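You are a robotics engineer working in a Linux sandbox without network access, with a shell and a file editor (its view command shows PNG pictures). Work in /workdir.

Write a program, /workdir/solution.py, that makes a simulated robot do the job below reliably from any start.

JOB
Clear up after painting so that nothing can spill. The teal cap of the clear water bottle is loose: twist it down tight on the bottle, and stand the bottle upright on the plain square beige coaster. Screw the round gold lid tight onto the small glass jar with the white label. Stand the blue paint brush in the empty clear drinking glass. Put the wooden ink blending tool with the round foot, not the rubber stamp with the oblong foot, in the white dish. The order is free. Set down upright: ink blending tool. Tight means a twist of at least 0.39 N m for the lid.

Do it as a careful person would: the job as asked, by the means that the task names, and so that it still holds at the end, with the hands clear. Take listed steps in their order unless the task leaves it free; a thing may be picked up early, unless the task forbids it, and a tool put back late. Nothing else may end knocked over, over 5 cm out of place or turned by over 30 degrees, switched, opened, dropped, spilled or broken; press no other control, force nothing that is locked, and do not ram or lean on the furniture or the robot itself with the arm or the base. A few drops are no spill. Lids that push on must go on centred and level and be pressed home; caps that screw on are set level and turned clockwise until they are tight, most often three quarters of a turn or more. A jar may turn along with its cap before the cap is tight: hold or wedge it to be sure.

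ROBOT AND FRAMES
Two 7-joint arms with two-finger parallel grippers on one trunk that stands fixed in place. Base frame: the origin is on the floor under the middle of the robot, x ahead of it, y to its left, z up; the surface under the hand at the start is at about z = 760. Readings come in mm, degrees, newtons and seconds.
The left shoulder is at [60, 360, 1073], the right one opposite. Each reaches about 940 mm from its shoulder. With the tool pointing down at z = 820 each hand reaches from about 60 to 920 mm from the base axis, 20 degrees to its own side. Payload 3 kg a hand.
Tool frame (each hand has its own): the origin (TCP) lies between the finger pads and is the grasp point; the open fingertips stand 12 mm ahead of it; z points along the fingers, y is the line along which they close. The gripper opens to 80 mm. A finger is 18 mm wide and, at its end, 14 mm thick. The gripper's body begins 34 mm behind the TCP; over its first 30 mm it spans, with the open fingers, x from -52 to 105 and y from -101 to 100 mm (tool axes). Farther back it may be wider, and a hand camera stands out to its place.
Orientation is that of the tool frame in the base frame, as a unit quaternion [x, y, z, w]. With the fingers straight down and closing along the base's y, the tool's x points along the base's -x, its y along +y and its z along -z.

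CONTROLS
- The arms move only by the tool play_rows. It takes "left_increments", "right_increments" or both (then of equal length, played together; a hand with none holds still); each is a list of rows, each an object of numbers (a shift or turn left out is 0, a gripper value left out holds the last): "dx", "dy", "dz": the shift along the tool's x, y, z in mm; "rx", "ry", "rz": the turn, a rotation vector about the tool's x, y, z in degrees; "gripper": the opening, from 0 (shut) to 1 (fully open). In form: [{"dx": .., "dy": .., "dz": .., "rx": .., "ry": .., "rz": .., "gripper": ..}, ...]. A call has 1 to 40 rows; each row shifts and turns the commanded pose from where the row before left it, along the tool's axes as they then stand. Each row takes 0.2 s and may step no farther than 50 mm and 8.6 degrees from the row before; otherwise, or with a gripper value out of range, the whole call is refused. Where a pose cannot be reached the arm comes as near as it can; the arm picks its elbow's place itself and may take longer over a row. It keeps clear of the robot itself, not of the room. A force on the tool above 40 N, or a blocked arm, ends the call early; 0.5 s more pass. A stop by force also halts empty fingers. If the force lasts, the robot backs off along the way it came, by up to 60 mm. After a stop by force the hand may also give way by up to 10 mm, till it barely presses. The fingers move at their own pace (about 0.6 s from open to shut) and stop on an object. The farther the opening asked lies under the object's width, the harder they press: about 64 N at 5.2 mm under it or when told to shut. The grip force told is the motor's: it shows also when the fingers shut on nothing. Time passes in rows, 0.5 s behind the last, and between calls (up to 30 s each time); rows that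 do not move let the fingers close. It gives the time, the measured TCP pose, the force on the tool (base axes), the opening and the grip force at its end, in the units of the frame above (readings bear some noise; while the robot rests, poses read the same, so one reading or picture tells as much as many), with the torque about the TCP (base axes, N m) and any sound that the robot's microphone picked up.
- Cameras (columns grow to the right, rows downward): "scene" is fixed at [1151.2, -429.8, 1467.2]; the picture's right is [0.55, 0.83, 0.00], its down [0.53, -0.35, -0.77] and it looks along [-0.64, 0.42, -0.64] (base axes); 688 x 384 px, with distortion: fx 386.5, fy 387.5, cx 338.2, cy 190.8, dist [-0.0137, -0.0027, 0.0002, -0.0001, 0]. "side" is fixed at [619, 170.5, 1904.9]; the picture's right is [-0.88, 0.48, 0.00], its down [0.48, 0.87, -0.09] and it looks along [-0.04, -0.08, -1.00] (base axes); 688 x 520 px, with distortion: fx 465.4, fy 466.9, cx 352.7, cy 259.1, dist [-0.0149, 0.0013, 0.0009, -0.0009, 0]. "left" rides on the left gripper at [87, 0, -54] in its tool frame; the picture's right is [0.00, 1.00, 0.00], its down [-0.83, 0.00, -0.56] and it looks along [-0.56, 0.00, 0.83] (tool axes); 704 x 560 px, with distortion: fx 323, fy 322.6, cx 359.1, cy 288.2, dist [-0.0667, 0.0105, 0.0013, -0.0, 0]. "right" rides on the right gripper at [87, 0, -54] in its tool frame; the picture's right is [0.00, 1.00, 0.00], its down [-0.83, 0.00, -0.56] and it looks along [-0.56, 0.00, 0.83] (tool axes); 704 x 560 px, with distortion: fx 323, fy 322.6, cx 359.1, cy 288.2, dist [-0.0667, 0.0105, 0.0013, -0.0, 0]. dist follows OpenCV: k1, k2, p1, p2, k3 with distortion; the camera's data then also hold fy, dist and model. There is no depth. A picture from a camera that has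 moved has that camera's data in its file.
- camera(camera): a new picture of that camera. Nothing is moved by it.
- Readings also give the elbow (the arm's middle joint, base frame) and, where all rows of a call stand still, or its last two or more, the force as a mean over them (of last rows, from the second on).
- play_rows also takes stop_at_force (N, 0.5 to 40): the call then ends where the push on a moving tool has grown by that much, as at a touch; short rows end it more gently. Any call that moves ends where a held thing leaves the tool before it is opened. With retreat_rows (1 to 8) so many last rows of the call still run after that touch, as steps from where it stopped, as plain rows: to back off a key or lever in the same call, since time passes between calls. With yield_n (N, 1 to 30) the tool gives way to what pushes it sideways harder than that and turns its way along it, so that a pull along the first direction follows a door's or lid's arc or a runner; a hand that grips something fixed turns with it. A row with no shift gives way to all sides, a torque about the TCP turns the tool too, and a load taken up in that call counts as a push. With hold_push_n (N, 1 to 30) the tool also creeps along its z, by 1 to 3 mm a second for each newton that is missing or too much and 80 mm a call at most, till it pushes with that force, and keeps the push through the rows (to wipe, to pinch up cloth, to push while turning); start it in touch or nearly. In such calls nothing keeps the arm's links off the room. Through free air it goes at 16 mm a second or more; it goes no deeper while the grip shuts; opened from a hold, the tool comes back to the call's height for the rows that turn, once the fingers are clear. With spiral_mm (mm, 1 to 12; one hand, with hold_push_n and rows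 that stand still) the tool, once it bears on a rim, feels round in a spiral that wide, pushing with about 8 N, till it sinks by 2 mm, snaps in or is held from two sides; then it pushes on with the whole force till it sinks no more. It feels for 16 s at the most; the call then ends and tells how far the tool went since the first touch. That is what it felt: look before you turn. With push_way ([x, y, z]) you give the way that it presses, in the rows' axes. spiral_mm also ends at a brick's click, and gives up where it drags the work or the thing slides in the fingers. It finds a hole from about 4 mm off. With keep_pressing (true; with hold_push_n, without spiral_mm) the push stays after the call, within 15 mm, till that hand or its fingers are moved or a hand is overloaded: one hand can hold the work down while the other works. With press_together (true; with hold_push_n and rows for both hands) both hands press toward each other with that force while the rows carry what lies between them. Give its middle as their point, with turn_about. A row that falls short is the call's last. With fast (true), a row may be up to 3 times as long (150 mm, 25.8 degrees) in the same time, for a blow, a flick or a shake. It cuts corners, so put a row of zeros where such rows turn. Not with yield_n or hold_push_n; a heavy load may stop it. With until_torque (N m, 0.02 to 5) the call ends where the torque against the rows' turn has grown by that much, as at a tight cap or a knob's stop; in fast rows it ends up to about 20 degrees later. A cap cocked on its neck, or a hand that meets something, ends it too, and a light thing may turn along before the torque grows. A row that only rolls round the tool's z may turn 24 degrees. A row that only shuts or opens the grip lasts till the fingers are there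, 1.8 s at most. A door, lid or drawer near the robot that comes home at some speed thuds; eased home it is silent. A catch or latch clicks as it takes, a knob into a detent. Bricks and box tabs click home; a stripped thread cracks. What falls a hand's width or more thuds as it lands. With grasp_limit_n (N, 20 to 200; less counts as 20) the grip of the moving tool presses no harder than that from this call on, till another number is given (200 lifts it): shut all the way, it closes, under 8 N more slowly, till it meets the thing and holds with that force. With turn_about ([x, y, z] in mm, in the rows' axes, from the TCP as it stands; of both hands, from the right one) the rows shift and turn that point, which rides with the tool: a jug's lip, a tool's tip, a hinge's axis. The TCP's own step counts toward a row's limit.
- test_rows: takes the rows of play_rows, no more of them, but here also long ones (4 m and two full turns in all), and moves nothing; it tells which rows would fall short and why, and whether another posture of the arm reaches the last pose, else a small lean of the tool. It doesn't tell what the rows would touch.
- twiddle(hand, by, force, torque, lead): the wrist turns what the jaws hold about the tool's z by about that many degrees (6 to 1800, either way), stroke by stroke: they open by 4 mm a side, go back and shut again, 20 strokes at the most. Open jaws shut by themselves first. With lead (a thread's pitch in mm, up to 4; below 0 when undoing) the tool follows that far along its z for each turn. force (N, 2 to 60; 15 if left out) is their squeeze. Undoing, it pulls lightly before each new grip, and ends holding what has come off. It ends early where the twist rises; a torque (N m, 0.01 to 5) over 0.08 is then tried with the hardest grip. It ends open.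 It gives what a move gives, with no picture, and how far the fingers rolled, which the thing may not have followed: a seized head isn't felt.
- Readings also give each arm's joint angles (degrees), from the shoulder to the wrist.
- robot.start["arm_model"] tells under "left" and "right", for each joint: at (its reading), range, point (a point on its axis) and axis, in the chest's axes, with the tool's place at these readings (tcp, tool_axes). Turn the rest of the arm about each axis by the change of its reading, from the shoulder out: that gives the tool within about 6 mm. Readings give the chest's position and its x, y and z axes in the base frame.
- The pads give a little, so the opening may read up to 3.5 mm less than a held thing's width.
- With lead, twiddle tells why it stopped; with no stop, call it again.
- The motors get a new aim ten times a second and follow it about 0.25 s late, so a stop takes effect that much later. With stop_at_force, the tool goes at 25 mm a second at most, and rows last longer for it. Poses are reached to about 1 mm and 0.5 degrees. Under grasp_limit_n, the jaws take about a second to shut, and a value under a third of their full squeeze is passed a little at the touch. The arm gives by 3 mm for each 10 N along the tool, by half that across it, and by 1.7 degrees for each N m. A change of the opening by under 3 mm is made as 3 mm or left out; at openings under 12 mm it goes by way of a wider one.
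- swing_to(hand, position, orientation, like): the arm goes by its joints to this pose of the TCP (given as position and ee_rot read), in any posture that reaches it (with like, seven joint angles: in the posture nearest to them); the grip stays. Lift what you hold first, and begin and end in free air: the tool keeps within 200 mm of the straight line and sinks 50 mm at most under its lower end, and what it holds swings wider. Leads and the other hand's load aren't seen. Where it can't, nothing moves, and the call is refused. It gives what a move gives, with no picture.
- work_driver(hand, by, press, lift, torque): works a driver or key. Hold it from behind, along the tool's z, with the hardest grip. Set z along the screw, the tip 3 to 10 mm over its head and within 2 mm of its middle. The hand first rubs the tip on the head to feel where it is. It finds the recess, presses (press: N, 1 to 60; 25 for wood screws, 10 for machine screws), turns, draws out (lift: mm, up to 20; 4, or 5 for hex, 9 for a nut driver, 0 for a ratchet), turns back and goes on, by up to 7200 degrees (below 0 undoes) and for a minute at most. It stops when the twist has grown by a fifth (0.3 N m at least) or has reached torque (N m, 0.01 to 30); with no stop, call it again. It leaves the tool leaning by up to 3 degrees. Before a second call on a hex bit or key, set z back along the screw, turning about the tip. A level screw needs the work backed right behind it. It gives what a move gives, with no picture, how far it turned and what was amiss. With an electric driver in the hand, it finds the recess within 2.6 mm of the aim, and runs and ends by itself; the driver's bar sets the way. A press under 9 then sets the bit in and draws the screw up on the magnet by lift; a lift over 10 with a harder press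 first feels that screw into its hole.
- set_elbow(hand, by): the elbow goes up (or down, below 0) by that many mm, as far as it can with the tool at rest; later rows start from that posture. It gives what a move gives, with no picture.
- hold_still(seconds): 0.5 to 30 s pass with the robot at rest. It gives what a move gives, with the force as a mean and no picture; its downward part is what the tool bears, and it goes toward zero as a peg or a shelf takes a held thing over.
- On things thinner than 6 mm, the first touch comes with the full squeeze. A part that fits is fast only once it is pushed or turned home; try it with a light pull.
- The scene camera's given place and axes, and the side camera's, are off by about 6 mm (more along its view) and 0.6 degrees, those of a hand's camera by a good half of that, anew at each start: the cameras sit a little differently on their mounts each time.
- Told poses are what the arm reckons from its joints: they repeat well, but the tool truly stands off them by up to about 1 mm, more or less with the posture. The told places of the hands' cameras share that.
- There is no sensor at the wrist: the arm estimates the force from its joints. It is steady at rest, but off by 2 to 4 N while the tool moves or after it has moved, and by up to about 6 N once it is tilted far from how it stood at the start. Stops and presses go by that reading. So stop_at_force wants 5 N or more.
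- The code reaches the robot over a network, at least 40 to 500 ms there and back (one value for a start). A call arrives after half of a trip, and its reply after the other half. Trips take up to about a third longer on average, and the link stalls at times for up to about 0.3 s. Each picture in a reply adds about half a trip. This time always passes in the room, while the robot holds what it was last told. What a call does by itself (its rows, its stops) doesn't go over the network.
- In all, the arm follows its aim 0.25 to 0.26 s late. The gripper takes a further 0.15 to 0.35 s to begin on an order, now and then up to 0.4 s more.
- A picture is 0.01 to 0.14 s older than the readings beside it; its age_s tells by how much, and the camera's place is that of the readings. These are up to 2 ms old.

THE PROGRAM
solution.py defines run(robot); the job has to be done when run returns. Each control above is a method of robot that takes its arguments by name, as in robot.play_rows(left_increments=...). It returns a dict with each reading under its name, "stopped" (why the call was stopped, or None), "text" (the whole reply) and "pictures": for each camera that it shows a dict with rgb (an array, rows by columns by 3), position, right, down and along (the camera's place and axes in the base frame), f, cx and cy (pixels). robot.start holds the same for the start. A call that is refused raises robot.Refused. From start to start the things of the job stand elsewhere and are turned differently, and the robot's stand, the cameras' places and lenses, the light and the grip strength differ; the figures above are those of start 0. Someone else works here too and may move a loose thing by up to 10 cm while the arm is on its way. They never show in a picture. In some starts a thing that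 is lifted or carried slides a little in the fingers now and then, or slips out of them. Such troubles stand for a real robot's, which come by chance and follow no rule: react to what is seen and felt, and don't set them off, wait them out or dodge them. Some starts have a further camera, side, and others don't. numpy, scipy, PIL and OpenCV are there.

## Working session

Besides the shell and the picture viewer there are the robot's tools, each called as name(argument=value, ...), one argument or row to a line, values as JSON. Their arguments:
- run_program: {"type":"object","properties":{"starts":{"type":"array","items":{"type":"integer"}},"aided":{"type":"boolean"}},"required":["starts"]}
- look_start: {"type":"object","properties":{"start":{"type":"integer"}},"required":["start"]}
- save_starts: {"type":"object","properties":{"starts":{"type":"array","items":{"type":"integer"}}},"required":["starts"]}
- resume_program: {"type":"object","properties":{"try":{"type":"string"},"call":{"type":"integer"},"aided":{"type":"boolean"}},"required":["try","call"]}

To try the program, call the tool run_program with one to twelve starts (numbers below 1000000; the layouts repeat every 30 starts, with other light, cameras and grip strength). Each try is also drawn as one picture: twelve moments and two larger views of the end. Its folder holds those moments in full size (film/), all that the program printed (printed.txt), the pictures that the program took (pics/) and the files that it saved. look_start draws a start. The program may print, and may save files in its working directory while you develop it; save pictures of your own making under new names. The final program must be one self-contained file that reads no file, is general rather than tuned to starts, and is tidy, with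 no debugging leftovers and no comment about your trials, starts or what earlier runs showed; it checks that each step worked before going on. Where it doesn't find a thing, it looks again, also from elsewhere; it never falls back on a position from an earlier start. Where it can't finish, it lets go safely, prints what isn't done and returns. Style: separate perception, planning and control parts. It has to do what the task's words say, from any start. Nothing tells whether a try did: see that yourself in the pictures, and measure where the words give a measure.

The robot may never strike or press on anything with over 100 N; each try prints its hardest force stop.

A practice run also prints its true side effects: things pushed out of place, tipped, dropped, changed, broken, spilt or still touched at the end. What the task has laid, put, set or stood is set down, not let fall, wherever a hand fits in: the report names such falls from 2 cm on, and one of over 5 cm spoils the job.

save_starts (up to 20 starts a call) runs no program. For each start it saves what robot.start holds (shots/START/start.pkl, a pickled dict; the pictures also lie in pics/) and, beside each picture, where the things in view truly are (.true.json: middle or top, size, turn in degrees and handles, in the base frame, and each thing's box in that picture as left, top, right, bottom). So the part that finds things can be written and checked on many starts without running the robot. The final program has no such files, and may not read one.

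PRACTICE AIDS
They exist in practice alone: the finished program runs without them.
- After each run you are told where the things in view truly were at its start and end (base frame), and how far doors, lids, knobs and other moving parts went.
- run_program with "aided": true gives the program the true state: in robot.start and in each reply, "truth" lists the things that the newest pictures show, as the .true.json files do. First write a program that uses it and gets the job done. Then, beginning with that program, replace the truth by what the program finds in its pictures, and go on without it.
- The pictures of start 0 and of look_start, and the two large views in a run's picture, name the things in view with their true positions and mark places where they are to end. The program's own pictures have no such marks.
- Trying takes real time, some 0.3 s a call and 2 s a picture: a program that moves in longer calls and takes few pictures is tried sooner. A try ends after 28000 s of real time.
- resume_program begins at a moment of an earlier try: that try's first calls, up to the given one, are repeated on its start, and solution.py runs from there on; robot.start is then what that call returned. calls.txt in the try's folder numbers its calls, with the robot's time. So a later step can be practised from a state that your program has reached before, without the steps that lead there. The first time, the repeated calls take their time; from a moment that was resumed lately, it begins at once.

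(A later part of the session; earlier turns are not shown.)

View /workdir/runs/041_start256/film.png

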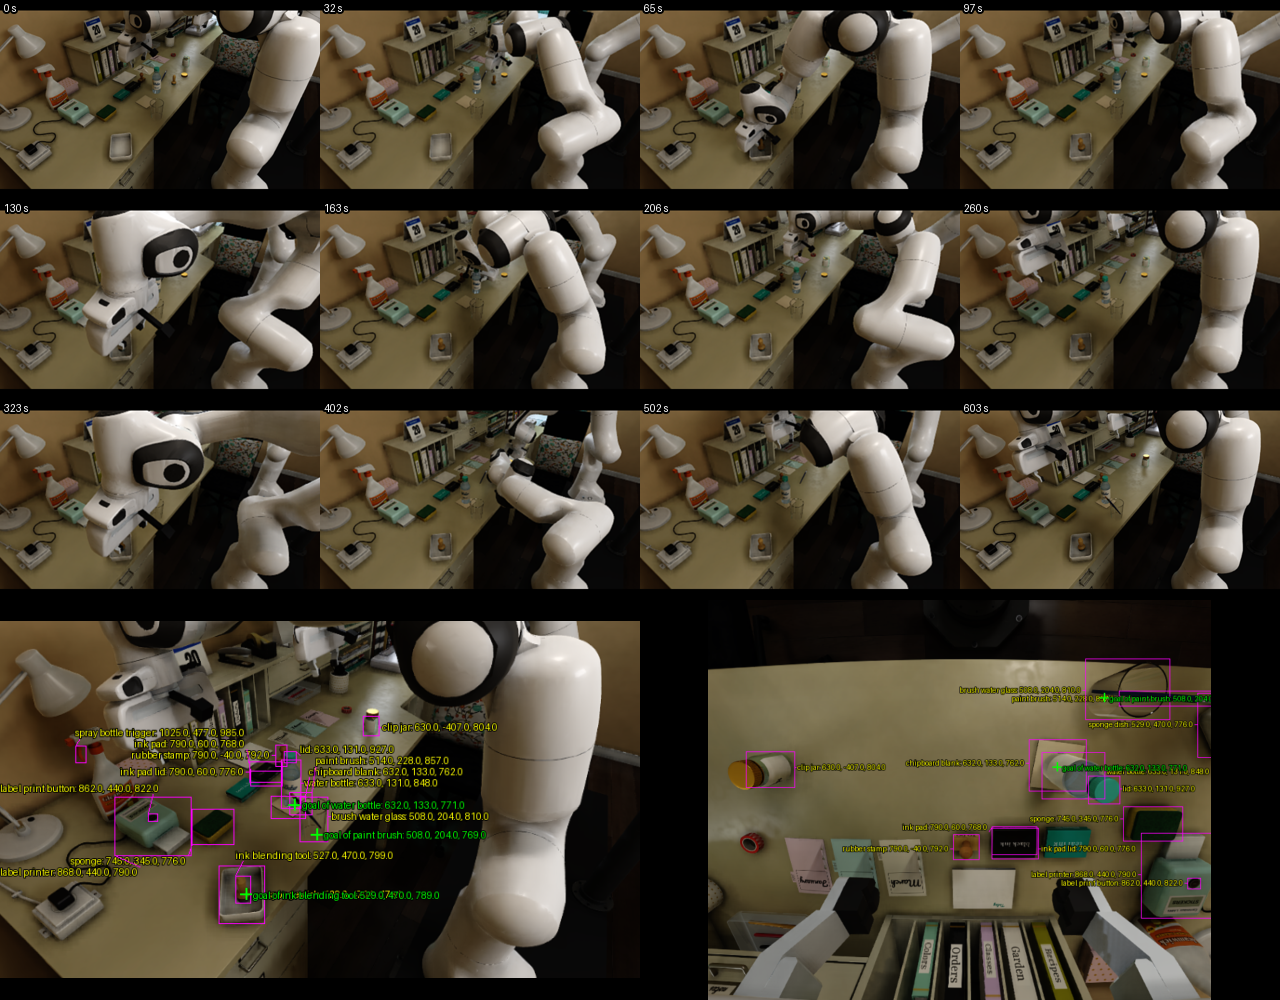

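```bash
cd /workdir && grep -n "no room for the hand at the glass" src/*.py; wc -l src/*.py; cat src/c_planning.py
```

```text
src/d_control.py:578:            raise Trouble("there is no room for the hand at the glass")
   43 src/a_head.py
  541 src/b_perception.py
  539 src/c_planning.py
  612 src/d_control.py
 1735 total
# ======================================================================================
# Planning
#
# A pose of a hand is (x, y, z, turn, lean). The hand's camera stands out toward the
# heading `turn`; the fingers point down, swung by `lean` toward that heading.
# ======================================================================================

SAFE_Z = 1010.0
HOVER = 62.0
GOOD_GAP = 22.0
LEAST_GAP = 4.0


def tool_axes(poses):
    """Rotation matrices whose columns are the tool's x, y and z."""
    poses = np.asarray(poses, float)
    side, lean = heading(poses[..., 3]), np.radians(poses[..., 4:5])
    x, z = np.cos(lean) * side + np.sin(lean) * UP, np.sin(lean) * side - np.cos(lean) * UP
    return np.stack([x, np.cross(z, x), z], -1)


def shifted(poses, by=(0.0, 0.0, 0.0), turn=0.0, lean=0.0):
    poses = np.array(poses, float)
    poses[..., :3] += by
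    poses[..., 3] += turn
    poses[..., 4] += lean
    return poses


def at_height(poses, z):
    poses = np.array(poses, float)
    poses[..., 2] = z
    return poses


def safe_height(pose):
    """How high the TCP has to be for a hand of this lean to pass over everything."""
    return SAFE_Z + abs(pose[4]) / 2


def backed_off(poses, distance):
    return shifted(poses, -distance * tool_axes(poses)[..., 2])


class Arm:
    """Kinematics of one arm, from the robot's own description."""

    def __init__(self, model, chest, chest_axes):
        chest, chest_axes = np.array(chest, float), np.array(chest_axes, float)
        self.rest = np.radians(model["at"])
        self.limits = np.radians(model["range"])
        self.points = chest + np.array(model["point"]) @ chest_axes
        self.axes = unit(np.array(model["axis"]) @ chest_axes)
        self.tcp = chest + np.array(model["tcp"]) @ chest_axes
        self.tool = (np.array(model["tool_axes"]) @ chest_axes).T
        self.rest_pose = np.array([*self.tcp, np.degrees(np.arctan2(self.tool[1, 0], self.tool[0, 0])) % 360, 0])

    def forward(self, joints):
        """Joint points, joint axes, TCP and tool axes for each row of joint angles (radians)."""
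        turn, shift = np.tile(np.eye(3), (len(joints), 1, 1)), np.zeros((len(joints), 3))
        points, axes = [], []
        for point, axis, angle in zip(self.points, self.axes, (joints - self.rest).T):
            points.append(turn @ point + shift)
            axes.append(turn @ axis)
            cross = np.cross(np.eye(3), axis)
            turn = turn @ (np.eye(3) + np.sin(angle)[:, None, None] * cross
                           + (1 - np.cos(angle))[:, None, None] * (cross @ cross))
            shift = points[-1] - turn @ point
        return np.stack(points, 1), np.stack(axes, 1), turn @ self.tcp + shift, turn @ self.tool

    def solve(self, poses):
        """Joint angles on going from rest to each pose, and whether it is reached with ease."""
        joints = np.tile(self.rest, (len(poses), 1))
        for share in (*np.linspace(0.1, 1, 10), 1, 1, 1, 1):
            aim = self.rest_pose + share * (poses - self.rest_pose)
            points, axes, tcp, tool = self.forward(joints)
            twist = np.cross(tool, tool_axes(aim), axis=1).sum(2) / 2
            error = np.hstack([(aim[:, :3] - tcp) / 400, twist])
            rates = np.concatenate([np.cross(axes, tcp[:, None] - points) / 400, axes], 2)
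            step = rates @ np.linalg.solve(rates.transpose(0, 2, 1) @ rates + 1e-3 * np.eye(6), error[..., None])
            joints = joints + step[..., 0].clip(-0.6, 0.6)
        room = np.minimum(joints - self.limits[:, 0], self.limits[:, 1] - joints).min(1)
        stretch = np.linalg.norm(points[:, 4] - points[:, 0], axis=1)
        return joints, (np.linalg.norm(error, axis=1) < 0.004) & (room > np.radians(3)) & (stretch < 703)


# Things as upright prisms: half length, half width, rounding, height.
SOLIDS = {
    "bottle": ((0, 0, 28, 127), (0, 0, 22, 142), (0, 0, 16, 178)),
    "lid": ((0, 0, 23.5, 15),),
    "jar": ((0, 0, 28, 66), (0, 0, 24, 88)),
    "closed jar": ((0, 0, 28, 66), (0, 0, 24, 94)),
    "tool": ((0, 0, 17, 27), (0, 0, 11, 77)),
    "stamp": ((26, 16, 0, 20), (0, 0, 15, 64)),
    "glass": ((0, 0, 36, 100),),
    "coaster": ((45, 45, 0, 4),),
    "dish": ((55, 37.5, 10, 32),),
    "brush": ((96, 0, 4.5, 9),),
    "standing brush": ((0, 0, 80, 205),),
    "fallen tool": ((22, 0, 17, 35),),
    "fallen bottle": ((62, 0, 28, 56),),
}
BULKY_HEIGHT, COVERED_HEIGHT = 32.0, 65.0
LID_DEPTH, HOOK_LEAN = 8.5, 12.0
SUPPORT = {"coaster": 4.0, "dish": 7.0, "glass": 9.0, "jar": 79.5}

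# How a thing is taken from above: TCP over its foot, its width there, the opening
# to come with, the squeeze, the leans that may be used, and the radius of its foot.
Grip = namedtuple("Grip", "height width opening force leans foot")
GRIPS = {
    "bottle": Grip(168.0, 32.0, 56.0, 60.0, (0, -15, 15, -30, 30), 28.0),
    "lid": Grip(15.5, 47.0, 66.0, 45.0, (0,), 23.5),
    "closed jar": Grip(90.0, 47.0, 66.0, 50.0, (0, -15, 15, -30, 30), 28.0),
    "tool": Grip(58.0, 21.0, 46.0, 30.0, (0, -15, 15, -30, 30), 17.0),
    "brush": Grip(0.0, 8.0, 28.0, 30.0, (0, 15, 28), 4.5),
    "fallen tool": Grip(0.0, 21.0, 40.0, 45.0, (15, 28, 45, 58), 17.0),
    "fallen bottle": Grip(31.0, 56.0, 80.0, 60.0, (7,), 28.0),
}


def balls(xs, ys, zs, radius):
    return combinations(xs, ys, zs, (radius,))


CAMERA, CAMERA_WAY = (87.0, 0.0, -54.0), (-0.56, 0.0, 0.83)

# The hand as balls (x, y, z, radius) in the tool frame.
HAND_BALLS = np.vstack([
    balls((-9, 9), np.linspace(-92, 92, 12), (-44,), 10), balls((0,), np.linspace(-80, 80, 9), (-62, -84), 24),
    balls((-47,), (-10, 10), (-51, -75), 8), balls((-38,), (0,), (-63,), 17),
    balls((93,), (0,), (-67,), 22), balls((45, 62), (0,), (-86,), 10),
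    balls((0,), (0,), (-137,), 49), balls((0,), (-78, 78), (-125,), 22)])


def finger_balls(opening):
    sides = np.array([-1, 1])
    return np.vstack([balls((-4, 4), sides * (opening / 2 + 7), (5,), 8),
                      balls((0,), sides * (opening / 2 + 9), (-8,), 10),
                      balls((0,), sides * (opening / 2 + 15), (-24,), 13)])


def outside(points, sighting, solid):
    """Level distance of points from a thing's prism."""
    own = (points[..., :2] - sighting[:2]) @ heading([sighting.yaw, sighting.yaw + 90])[:, :2].T
    return np.linalg.norm(np.maximum(np.abs(own) - solid[:2], 0), axis=-1) - solid[2]


def merits_of(gaps, costs):
    return np.where(gaps >= LEAST_GAP, np.minimum(gaps, GOOD_GAP) - costs, -np.inf)


def best_of(poses, gaps, costs):
    """The pose with the most room for the least cost, and its merit."""
    merits = merits_of(gaps, costs)
    return poses[np.argmax(merits)], float(merits.max())


def best_plan(options):
    """Of options (merit, ...), the rest of the best one, or None."""
    merit, *plan = max(options, key=lambda option: option[0], default=(-np.inf,))
    return plan if np.isfinite(merit) else None


# A pose at which a step has gone wrong; like poses within `reach` of it are used only as a last resort.
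Failure = namedtuple("Failure", "hand pose reach", defaults=(50.0,))


class Scene:
    """What stands where on the table, and how much room that leaves the arms."""

    def __init__(self, arms, failures, things, grid, bare, covered, bulky):
        self.arms, self.failures, self.things = arms, failures, things
        own = np.zeros_like(bare)
        for name, sighting in things.items():
            own |= outside(grid, sighting, SOLIDS[name][0]) < 14
        table = ndimage.binary_closing(np.maximum.accumulate(bare, axis=0), np.ones((1, 45)))
        self.distances = {name: ndimage.distance_transform_edt(~np.pad(mask, 1, constant_values=True)) * MAP_CELL
                          for name, mask in (("taken", ~(bare | own & table)), ("covered", covered & ~own),
                                             ("bulky", bulky & ~own))}

    def support(self, name):
        """How high over the table a thing stands."""
        for base in ("coaster", "dish"):
            if base != name and base in self.things:
                if outside(np.array(self.things[name]), self.things[base], SOLIDS[base][0]) <= 0:
                    return SUPPORT[base]
        return 0.0

    def distance_to(self, name, points):
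        cells = np.rint((points[..., :2] - (AREA[0][0], AREA[1][0])) / MAP_CELL).astype(int) + 1
        cells = np.clip(cells, 0, np.array(self.distances[name].shape) - 1)
        return self.distances[name][cells[..., 0], cells[..., 1]]

    def room_at(self, points, ignore=()):
        """Radius of bare table around each point."""
        room = self.distance_to("taken", points)
        for name, sighting in self.things.items():
            if name not in ignore:
                room = np.minimum(room, outside(points, sighting, SOLIDS[name][0]))
        return room

    def free_spots(self, radius, ignore=()):
        spots = level_grid(AREA, 30.0, 0).reshape(-1, 3)
        return spots[self.room_at(spots, ignore) > radius]

    def _body(self, hand, poses, own):
        """Balls of the wrist, the hand and `own` at each pose; which are the wrist's; what is in reach."""
        arm = self.arms[hand]
        joints, reached = arm.solve(poses)
        points, axes, tcp, tool = arm.forward(joints)
        wrist, inward = points[:, 5], -np.sign(arm.points[0, 1] * arm.axes[5, 1])
        to_elbow = unit(points[:, 3] - wrist)
        links = np.stack([tcp - 190 * tool[..., 2], tcp - 240 * tool[..., 2], wrist, wrist + 70 * to_elbow,
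                          wrist + 150 * to_elbow, wrist + 85 * inward * axes[:, 5]], 1)
        own = np.vstack([HAND_BALLS, own])
        centres = np.concatenate([links, poses[:, None, :3] + own[:, :3] @ tool_axes(poses).transpose(0, 2, 1)], 1)
        radii = np.tile(np.concatenate([(53, 53, 58, 60, 64, 48), own[:, 3]]), (len(poses), 1))
        rigid = links.shape[1] + len(HAND_BALLS)
        reached &= (centres[..., 2] - radii)[:, :rigid].min(1) > TABLE + 3
        reached &= (centres[..., 0] + radii).max(1) < AREA[0][1] + 15
        # A wrist that is nearly straight may lie to any side of the hand.
        radii[:, 2:6] += np.interp(np.abs(np.degrees(joints[:, 5:6])), (5, 35), (55, 0))
        return centres, radii, np.arange(radii.shape[1]) < links.shape[1], reached

    def _obstacles(self, centres, of_wrist, ignore):
        """Level distance of the centres from each obstacle, with the obstacle's top."""
        yield self.distance_to("bulky", centres), TABLE + BULKY_HEIGHT
        yield np.where(of_wrist, self.distance_to("covered", centres), np.inf), TABLE + COVERED_HEIGHT
        in_dish = any(self.support(name) == SUPPORT["dish"] for name in ignore if name in self.things)
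        for name in self.things.keys() - set(ignore):
            for solid in SOLIDS[name]:
                aside = outside(centres, self.things[name], solid)
                yield np.abs(aside + 1) if in_dish and name == "dish" else aside.clip(0), TABLE + solid[3]

    def gaps(self, hand, poses, opening, ignore=()):
        """Least distance of the arm from any obstacle at each pose; -inf out of reach."""
        centres, radii, of_wrist, reached = self._body(hand, poses, finger_balls(opening))
        reached &= self.arms[hand].solve(at_height(poses, np.maximum(poses[:, 2], SAFE_Z)))[1]
        least = np.min([(np.hypot(aside, (centres[..., 2] - top).clip(0)) - radii).min(1)
                        for aside, top in self._obstacles(centres, of_wrist, ignore)], 0)
        for _, failed, reach in (failure for failure in self.failures if failure.hand == hand):
            alike = (np.abs(poses - failed)[:, [0, 1, 3]] < (reach, reach, 25)).all(1)
            least[alike] = np.minimum(least[alike], LEAST_GAP)
        return np.where(reached, least, -np.inf)

    def low_way(self, hand, start, end, name, load_balls):
        """Poses that carry a thing from over `start` to over `end`, no higher than need be.

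        Should the thing slip out, it has not far to fall, and the fingertips pass over it.
        """
        margin, count = 18.0, 36
        level = min(start[2], end[2])
        start, end = at_height(start, level), at_height(end, level)
        share = np.linspace(0, 1, count)[:, None]
        detours = np.pad(combinations(*[np.arange(-200, 201, 50)] * 2), ((0, 0), (0, 3)))
        ways = start + share * (end - start) + np.sin(np.pi * share) * detours[:, None]
        own = np.vstack([finger_balls(GRIPS[name].width), load_balls])
        centres, radii, of_wrist, reached = self._body(hand, ways.reshape(-1, 5), own)
        lows = centres[..., 2] - radii
        lifts = [np.where(aside < radii + margin, top + margin - lows, 0).max(1)
                 for aside, top in self._obstacles(centres, of_wrist, (name,))]
        lift = np.max(lifts + [TABLE + margin - lows.min(1)], 0).reshape(len(ways), count)
        ways[..., 2] += ndimage.maximum_filter1d(lift, 5, axis=1)
        ways[..., 2] = ways[..., 2].clip(TABLE + SOLIDS[name][-1][3] + 15)
        off_table = (self.distance_to("taken", ways) == 0) * 60
        steps = np.linalg.norm(np.gradient(ways[..., :2], axis=1), axis=-1) + 2
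        costs = (steps * (25 + ways[..., 2] - level + off_table)).sum(1)
        return ways[np.argmin(costs + 1e7 * (~reached).reshape(len(ways), count).sum(1))]


TURNS = np.arange(-60.0, 421.0, 10.0)


def ring_of_poses(place, height, lean):
    return combinations((place[0],), (place[1],), (TABLE + height,), TURNS, (lean,))


def rated_poses(scene, hand, name, place, support, lean):
    """The poses in which a hand may hold a round thing that stands at a place, and their merits."""
    poses = ring_of_poses(place, support + GRIPS[name].height, lean)
    gaps = scene.gaps(hand, poses, GRIPS[name].opening, (name,))
    reach = apart(place, scene.arms[hand].points[0])
    return poses, merits_of(gaps, np.abs(TURNS - 180) / 60 + abs(lean) / 10 + reach / 200)


def spin_costs(wanted_turn):
    return np.abs(TURNS - wanted_turn) / 15


def plan_pose(scene, hand, name, place, support, lean, wanted_turn):
    """The best of the rated poses near a turn, and its merit."""
    poses, merits = rated_poses(scene, hand, name, place, support, lean)
    merits = merits - spin_costs(wanted_turn)
    return poses[np.argmax(merits)], float(merits.max())


def plan_transfer(scene, name, place, support=0.0, spin=0.0):
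    """The hand and grasp that take a round thing to a place and turn it by about `spin`, or None."""
    options = []
    for hand, lean in itertools.product(HANDS, GRIPS[name].leans):
        grasps, here = rated_poses(scene, hand, name, scene.things[name], scene.support(name), lean)
        there = rated_poses(scene, hand, name, place, support, lean)[1]
        merits = here + (there - spin_costs(TURNS[:, None] + spin)).max(1)
        options.append((merits.max(), hand, grasps[np.argmax(merits)]))
    return best_plan(options)


def plan_relay(scene, name, radius):
    """A roomy spot that both arms reach, or None."""
    spots = scene.free_spots(radius, (name,))
    for arm in scene.arms.values():
        poses = np.hstack([at_height(spots, TABLE + 60), np.tile((180, 0), (len(spots), 1))])
        spots = spots[arm.solve(poses)[1]]
    return spots[np.argmax(scene.room_at(spots, (name,)))] if len(spots) else None


def plan_view(scene, hand, point, pose, aside=0.0, onward=None):
    """The pose nearest to this one from which the hand's camera looks at a point, or None.

    The point is to lie `aside` of the fingers, and the way to the pose `onward` in reach.
    """
    changes = combinations(*[np.arange(-105, 106, 35)] * 2, (0,), (-50, -25, 0, 25, 50), (-15, 0, 15))
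    poses = pose + changes[np.argsort(np.linalg.norm(changes, axis=1))]
    rays = np.einsum("ni,nij->nj", point - poses[:, :3], tool_axes(poses)) - CAMERA
    poses = poses[(unit(rays) @ CAMERA_WAY > 0.88) & (np.abs(rays[:, 1]) >= aside)]
    for share in (0.0,) if onward is None else (0.0, 0.25, 0.5, 0.75):
        poses = poses[scene.arms[hand].solve(poses + share * (onward - poses) if share else poses)[1]]
    return poses[0] if len(poses) else None


# How far one hand alone runs a cap down. The jar is light and creeps round under it, so it gets less.
ROLLS = {"bottle": 230.0, "lid": 72.0}


def plan_roll(scene, hand, name, place, height):
    """A clockwise roll of an upright hand over a cap, as long as there is room: its first pose and its angle."""
    poses = ring_of_poses(place, height, 0)
    runs, count = ndimage.label(scene.gaps(hand, poses, GRIPS[name].opening, (name, "jar")) > 9)
    if not count:
        return None, 0.0
    run = poses[runs == np.argmax(np.bincount(runs)[1:]) + 1]
    angle = min(float(run[-1, 3] - run[0, 3]), ROLLS[name])
    return shifted(run.mean(0), turn=angle / 2), angle


def plan_cap_roll(scene):
    """The hand that can roll the bottle's cap farthest, its first pose and the angle, or None."""
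    options, bottle = [], scene.things["bottle"]
    for hand in HANDS:
        first, angle = plan_roll(scene, hand, "bottle", bottle, scene.support("bottle") + GRIPS["bottle"].height)
        if angle >= 40:
            options.append((angle - apart(bottle, scene.arms[hand].points[0]) / 10, hand, first, angle))
    return best_plan(options)


def plan_lid(scene):
    """The hand and grasp that take the lid to the jar and can roll it on, or None."""
    options = []
    for hand in HANDS:
        grasps, merits = rated_poses(scene, hand, "lid", scene.things["lid"], scene.support("lid"), 0.0)
        angle = plan_roll(scene, hand, "lid", scene.things["jar"], SUPPORT["jar"] + GRIPS["lid"].height)[1]
        if angle >= 70:
            reach = apart(scene.things["jar"], scene.arms[hand].points[0])
            options.append((merits.max() + angle / 10 - reach / 100, hand, grasps[np.argmax(merits)]))
    return best_plan(options)


def hooking_way(seat, lean):
    """Poses that tip the held lid, hook its low side over the jar's neck, draw it in and level it again."""
    height, low_side = GRIPS["lid"].height, -np.sign(lean) * heading(seat[3])
    on_rim = shifted(seat, (LID_DEPTH - height) * UP)
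    stations = ((4.5, 7.0, 1.0), (4.5, 1.5, 1.0), (-3.5, 1.5, 1.0), (-3.5, -1.0, 1.0), (-2.5, -3.0, 0.3), (0, -4.0, 0))
    return backed_off([shifted(on_rim, aside * low_side + over * UP, lean=share * lean)
                       for aside, over, share in stations], height)


def plan_hooking(scene, hand, seat):
    """The ways to hook the lid on: the roomier one, then the other if there is room for it."""
    ways = [hooking_way(seat, lean) for lean in (HOOK_LEAN, -HOOK_LEAN)]
    gaps = [min(scene.gaps(hand, way, GRIPS["lid"].width, ("lid", "jar")).min(), GOOD_GAP) for way in ways]
    ways = ways if gaps[0] >= gaps[1] else ways[::-1]
    return ways if min(gaps) >= LEAST_GAP else ways[:1]


# One hand holds the vessel from the side, its camera up. The other leans away from that
# camera and twists the cap between the turns `first` and `last`.
Hold = namedtuple("Hold", "holder pose first last merit")
HOLD_HEIGHTS = {"closed jar": (54.0,), "bottle": (75.0, 100.0)}
HOLD_LEAN, TWIST_LEAN, HOLD_SHORT, HOLD_APPROACH = 83.0, -30.0, 3.0, 42.0


def plan_holds(scene, name, places, support=0.0):
    """For each place, the best way to tighten the vessel there (its merit is -inf if there is none)."""
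    places = np.asarray(places, float)[:, :2]
    best = [Hold(None, None, 0.0, 0.0, -np.inf)] * len(places)

    def poses_at(height, turns, lean):
        poses = np.zeros((len(places), len(turns), 5))
        poses[..., :2], poses[..., 2:] = places[:, None], combinations((TABLE + support + height,), turns, (lean,))
        return poses

    def gaps(hand, poses, opening):
        return scene.gaps(hand, poses.reshape(-1, 5), opening, (name,)).reshape(poses.shape[:2])

    for holder, across in (("right", 90.0), ("left", 270.0)):
        turns = across + np.arange(-80, 81, 10)
        twist = gaps(OTHER[holder], poses_at(GRIPS[name].height, turns, TWIST_LEAN), GRIPS[name].opening)
        for height in HOLD_HEIGHTS[name]:
            poses = backed_off(poses_at(height, turns[3:-3], HOLD_LEAN), HOLD_SHORT)
            hold = np.minimum(gaps(holder, poses, 80), gaps(holder, backed_off(poses, HOLD_APPROACH), 80))
            for low, high in ((-3, 3), (-2, 2), (-3, 0), (0, 3)):
                stroke_gaps = [twist[:, 3 + step:len(turns) - 3 + step] for step in range(low, high + 1)]
                costs = np.abs(turns[3:-3] - across) / 15 + (6 - high + low)
                for index, room in enumerate(np.min(stroke_gaps + [hold], 0)):
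                    pose, merit = best_of(poses[index], room - 4, costs)
                    if merit > best[index].merit:
                        best[index] = Hold(holder, pose, pose[3] + 10 * high, pose[3] + 10 * low, merit)
    return best


def plan_hold(scene, name):
    """The best way to tighten the vessel where it stands."""
    return plan_holds(scene, name, [scene.things[name][:2]], scene.support(name))[0]


def plan_workplace(scene, name):
    """The nearest spot to which a vessel can be taken and where both hands have room, or None."""
    spots = scene.free_spots(55.0, (name,))
    distances = np.linalg.norm(spots[:, :2] - scene.things[name][:2], axis=1)
    nearest = np.argsort(distances)[:140]
    merits = np.array([hold.merit for hold in plan_holds(scene, name, spots[nearest])]) - distances[nearest] / 25
    for index in np.argsort(-merits)[:8]:
        if np.isfinite(merits[index]) and plan_transfer(scene, name, spots[nearest[index]]):
            return spots[nearest[index]]
    return None


def lying_grasps(scene, name, offsets, leans):
    """Poses that pinch a lying thing at these offsets along it; a lean over 0 tips the hand toward its top."""
    thing, poses = scene.things[name], []
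    for offset, lean, half_turns in itertools.product(offsets, leans, range(-3, 4)):
        tip = 12 * np.cos(np.radians(lean)) + 8.5 * np.sin(np.radians(lean))
        height = TABLE + scene.support(name) + max(tip + 1.8, GRIPS[name].height)
        place = (thing.x, thing.y, height) + offset * heading(thing.yaw)
        poses.append((*place, thing.yaw % 360 + 180 * half_turns, lean if half_turns % 2 else -lean))
    return np.array([pose for pose in poses if TURNS[0] <= pose[3] <= TURNS[-1]])


def axis_in_hand(scene, name, grasp):
    """The axis of a lying thing in the frame of the tool that takes it."""
    thing, (foot, way) = scene.things[name], LYING[name]
    foot, above = placed(np.array([foot, foot + way]), np.array([thing[:3]]))[0] + scene.support(name) * UP
    return Axis((foot - grasp[:3]) @ tool_axes(grasp), (above - foot) @ tool_axes(grasp))


def standing_poses(place, support, held, slant=0.0):
    """The poses that put the foot of a held axis on a place, slanting away from the hand."""
    lean = np.degrees(np.arctan2(held.way[0], -held.way[2]))
    poses = ring_of_poses(place, support, lean - np.sign(lean) * slant)
    return shifted(poses, -tool_axes(poses) @ held.foot)


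def plan_righting(scene, name):
    """A hand, a grasp and a pose that stand a fallen thing up on a bare spot, or None."""
    thing, grip, options = scene.things[name], GRIPS[name], []
    grasps = lying_grasps(scene, name, (21,) if name == "fallen tool" else (0,), grip.leans)
    spots = sorted(scene.free_spots(48.0, (name,)), key=lambda spot: apart(spot, thing))[:60:3]
    for hand in HANDS if spots else ():
        for grasp, gap in zip(grasps, scene.gaps(hand, grasps, grip.opening, (name,))):
            if gap >= LEAST_GAP:
                poses = np.vstack([standing_poses(spot, 0.0, axis_in_hand(scene, name, grasp)) for spot in spots])
                costs = np.linalg.norm((poses - grasp)[:, [0, 1, 3]], axis=1) / 25
                pose, merit = best_of(poses, scene.gaps(hand, poses, grip.opening, (name,)), costs)
                options.append((merit + min(gap, GOOD_GAP) - abs(abs(grasp[4]) - 35) / 10, hand, grasp, pose))
    return best_plan(options)


BRUSH_SLANT, OVER_GLASS = 17.0, 185.0


def plan_standing(scene, hand, held):
    """The pose that stands the held brush in the glass, and its merit."""
    poses = standing_poses(scene.things["glass"], SUPPORT["glass"], held, BRUSH_SLANT)
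    poses = shifted(poses, -13 * np.sign(held.way[0]) * heading(poses[:, 3]))
    gaps = np.minimum(*[scene.gaps(hand, option, 50.0, ("brush",)) for option in (poses, backed_off(poses, 30))])
    gaps[~scene.arms[hand].solve(shifted(poses, OVER_GLASS * UP))[1]] = -np.inf
    middle = poses[np.isfinite(gaps), 3].mean() if np.isfinite(gaps).any() else 0.0
    return best_of(poses, gaps, np.abs(poses[:, 3] - middle) / 40)


def plan_glass_view(scene, hand, held):
    """A pose from which the hand looks past the brush that it holds at the glass, or None."""
    standing, merit = plan_standing(scene, hand, held)
    rim = np.array([*scene.things["glass"][:2], TABLE + SOLIDS["glass"][0][3]])
    over = shifted(standing, OVER_GLASS * UP)
    return plan_view(scene, hand, rim, np.append(over[:4], 20.0), 70.0, over) if np.isfinite(merit) else None


def plan_brush(scene):
    """The hand and grasp that take the brush to the glass, or None."""
    options = []
    brush = scene.things["brush"]
    grasps = lying_grasps(scene, "brush", (25, 40, 62), GRIPS["brush"].leans)
    for hand in HANDS:
        for grasp, gap in zip(grasps, scene.gaps(hand, grasps, GRIPS["brush"].opening, ("brush",))):
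            if gap >= LEAST_GAP:
                merit = min(gap, GOOD_GAP) + plan_standing(scene, hand, axis_in_hand(scene, "brush", grasp))[1]
                options.append((merit - abs(abs(grasp[4]) - 15) / 4 - apart(grasp, brush) / 8, hand, grasp))
    for merit, hand, grasp in sorted(options, key=lambda option: -option[0]):
        if np.isfinite(merit) and plan_glass_view(scene, hand, axis_in_hand(scene, "brush", grasp)) is not None:
            return hand, grasp
    return None


def plan_brush_relay(scene):
    """A hand, a grasp and a pose that lay the brush where it can be taken to the glass, or None."""
    brush, opening = scene.things["brush"], GRIPS["brush"].opening
    grasps = lying_grasps(scene, "brush", (10, 35, -15, -40, 62, -65), (0,))
    spots = scene.free_spots(35.0, ("brush",))
    lays = np.array([(x, y, yaw) for x, y, _ in spots for yaw in brush.yaw + np.arange(-180, 181, 30)])
    room = scene.room_at(placed(stroke(-100, 100, 0, 9)[0], lays), ("brush",)).min(1)
    costs = np.abs(lays[:, 1]) + np.abs(lays[:, 2] - brush.yaw) / 3 - 2 * room.clip(0, 70)
    lays = lays[room > 22][np.argsort(costs[room > 22])]
    for hand in sorted(HANDS, key=lambda hand: apart(scene.arms[hand].points[0], brush)):
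        grasp, merit = best_of(grasps, scene.gaps(hand, grasps, opening, ("brush",)),
                               np.linalg.norm(grasps[:, :2] - brush[:2], axis=1) / 8 + np.abs(grasps[:, 3] - 180) / 60)
        if not np.isfinite(merit) or not len(lays):
            continue
        poses = np.tile(grasp, (len(lays), 1))
        poses[:, :2] = lays[:, :2] + (grasp[:2] - brush[:2]) @ heading(brush.yaw)[:2] * heading(lays[:, 2])[:, :2]
        poses[:, 3] += lays[:, 2] - brush.yaw
        for index in np.flatnonzero(scene.gaps(hand, poses, opening, ("brush",)) > 15)[:60]:
            trial = copy.copy(scene)
            trial.things = dict(scene.things, brush=Sighting(*lays[index], 1.0))
            if plan_brush(trial):
                return hand, grasp, poses[index]
    return None
```

```bash
cd /workdir && cut -c1-170 runs/041_start254/calls.txt | tail -150 | awk '{print}' | cut -c1-110 | head -150; ls runs/041_start254
```

```text
154 360.2 s play_rows
155 365.4 s play_rows
156 367.1 s play_rows
157 370.3 s play_rows
158 372.4 s play_rows
159 374.7 s play_rows
160 375.8 s play_rows
161 377.0 s play_rows
162 378.2 s play_rows
163 379.4 s play_rows
164 380.5 s play_rows
165 381.7 s play_rows
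166 382.9 s play_rows
167 385.1 s play_rows
168 387.5 s play_rows
169 389.0 s play_rows
170 391.0 s play_rows
171 392.4 s play_rows
172 394.6 s play_rows
173 398.9 s play_rows
174 402.4 s play_rows
175 407.4 s play_rows
176 407.5 s camera
177 411.2 s play_rows
178 413.2 s play_rows
179 415.0 s play_rows
180 418.0 s play_rows
181 419.3 s play_rows
182 422.2 s play_rows
183 424.1 s play_rows
184 425.5 s play_rows
185 427.1 s play_rows
186 430.8 s play_rows
187 430.9 s camera
188 431.0 s camera
189 432.9 s play_rows
190 432.9 s camera
191 433.1 s camera
192 434.9 s play_rows
193 435.0 s camera
194 435.1 s camera
195 445.2 s swing_to
196 446.0 s swing_to
197 449.7 s play_rows
198 457.9 s play_rows
199 457.9 s camera
200 459.6 s play_rows
201 463.1 s play_rows
202 465.3 s play_rows
203 466.5 s play_rows
204 468.1 s play_rows
205 470.8 s play_rows
206 472.3 s play_rows
207 473.7 s play_rows
208 475.7 s play_rows
209 479.3 s play_rows
210 479.4 s camera
211 479.5 s camera
212 481.3 s play_rows
213 481.4 s camera
214 481.5 s camera
215 483.4 s play_rows
216 483.4 s camera
217 483.6 s camera
218 492.3 s swing_to
219 493.2 s swing_to
220 496.7 s play_rows
221 504.9 s play_rows
222 504.9 s camera
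223 507.0 s play_rows
224 510.5 s play_rows
225 512.8 s play_rows
226 514.7 s play_rows
227 515.8 s play_rows
228 522.4 s play_rows
229 528.8 s play_rows
230 528.9 s camera
231 530.1 s play_rows
232 532.0 s play_rows
233 538.5 s play_rows
234 545.1 s play_rows
235 546.9 s play_rows
236 549.8 s play_rows
237 551.4 s play_rows
238 552.8 s play_rows
239 554.7 s play_rows
240 558.3 s play_rows
241 558.4 s camera
242 558.5 s camera
243 560.5 s play_rows
244 560.5 s camera
245 560.6 s camera
246 563.2 s play_rows
247 563.4 s camera
248 563.5 s camera
249 572.9 s swing_to
250 573.7 s swing_to
251 578.2 s play_rows
252 586.2 s play_rows
253 586.3 s camera
254 588.3 s play_rows
255 591.9 s play_rows
256 594.3 s play_rows
257 596.1 s play_rows
258 603.1 s play_rows
259 605.2 s play_rows
260 608.0 s play_rows
261 609.4 s play_rows
262 610.8 s play_rows
263 612.7 s play_rows
264 616.3 s play_rows
265 616.4 s camera
266 616.5 s camera
267 618.3 s play_rows
268 618.4 s camera
269 618.5 s camera
270 620.3 s play_rows
271 620.4 s camera
272 620.5 s camera
273 629.8 s swing_to
274 630.9 s swing_to
275 635.9 s play_rows
276 644.2 s play_rows
277 644.3 s camera
278 645.9 s play_rows
279 649.5 s play_rows
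280 651.9 s play_rows
281 653.8 s play_rows
282 655.4 s play_rows
283 660.7 s play_rows
284 665.9 s play_rows
285 666.0 s camera
286 669.7 s play_rows
287 671.5 s play_rows
288 676.7 s play_rows
289 679.2 s play_rows
290 681.3 s play_rows
291 682.7 s play_rows
292 684.5 s play_rows
293 688.5 s play_rows
294 688.5 s camera
295 688.7 s camera
296 690.5 s play_rows
297 690.5 s camera
298 690.7 s camera
299 692.5 s play_rows
300 692.6 s camera
301 692.7 s camera
302 702.4 s swing_to
303 703.4 s swing_to
calls.txt
film
film.png
pics
printed.txt
solution.py
```

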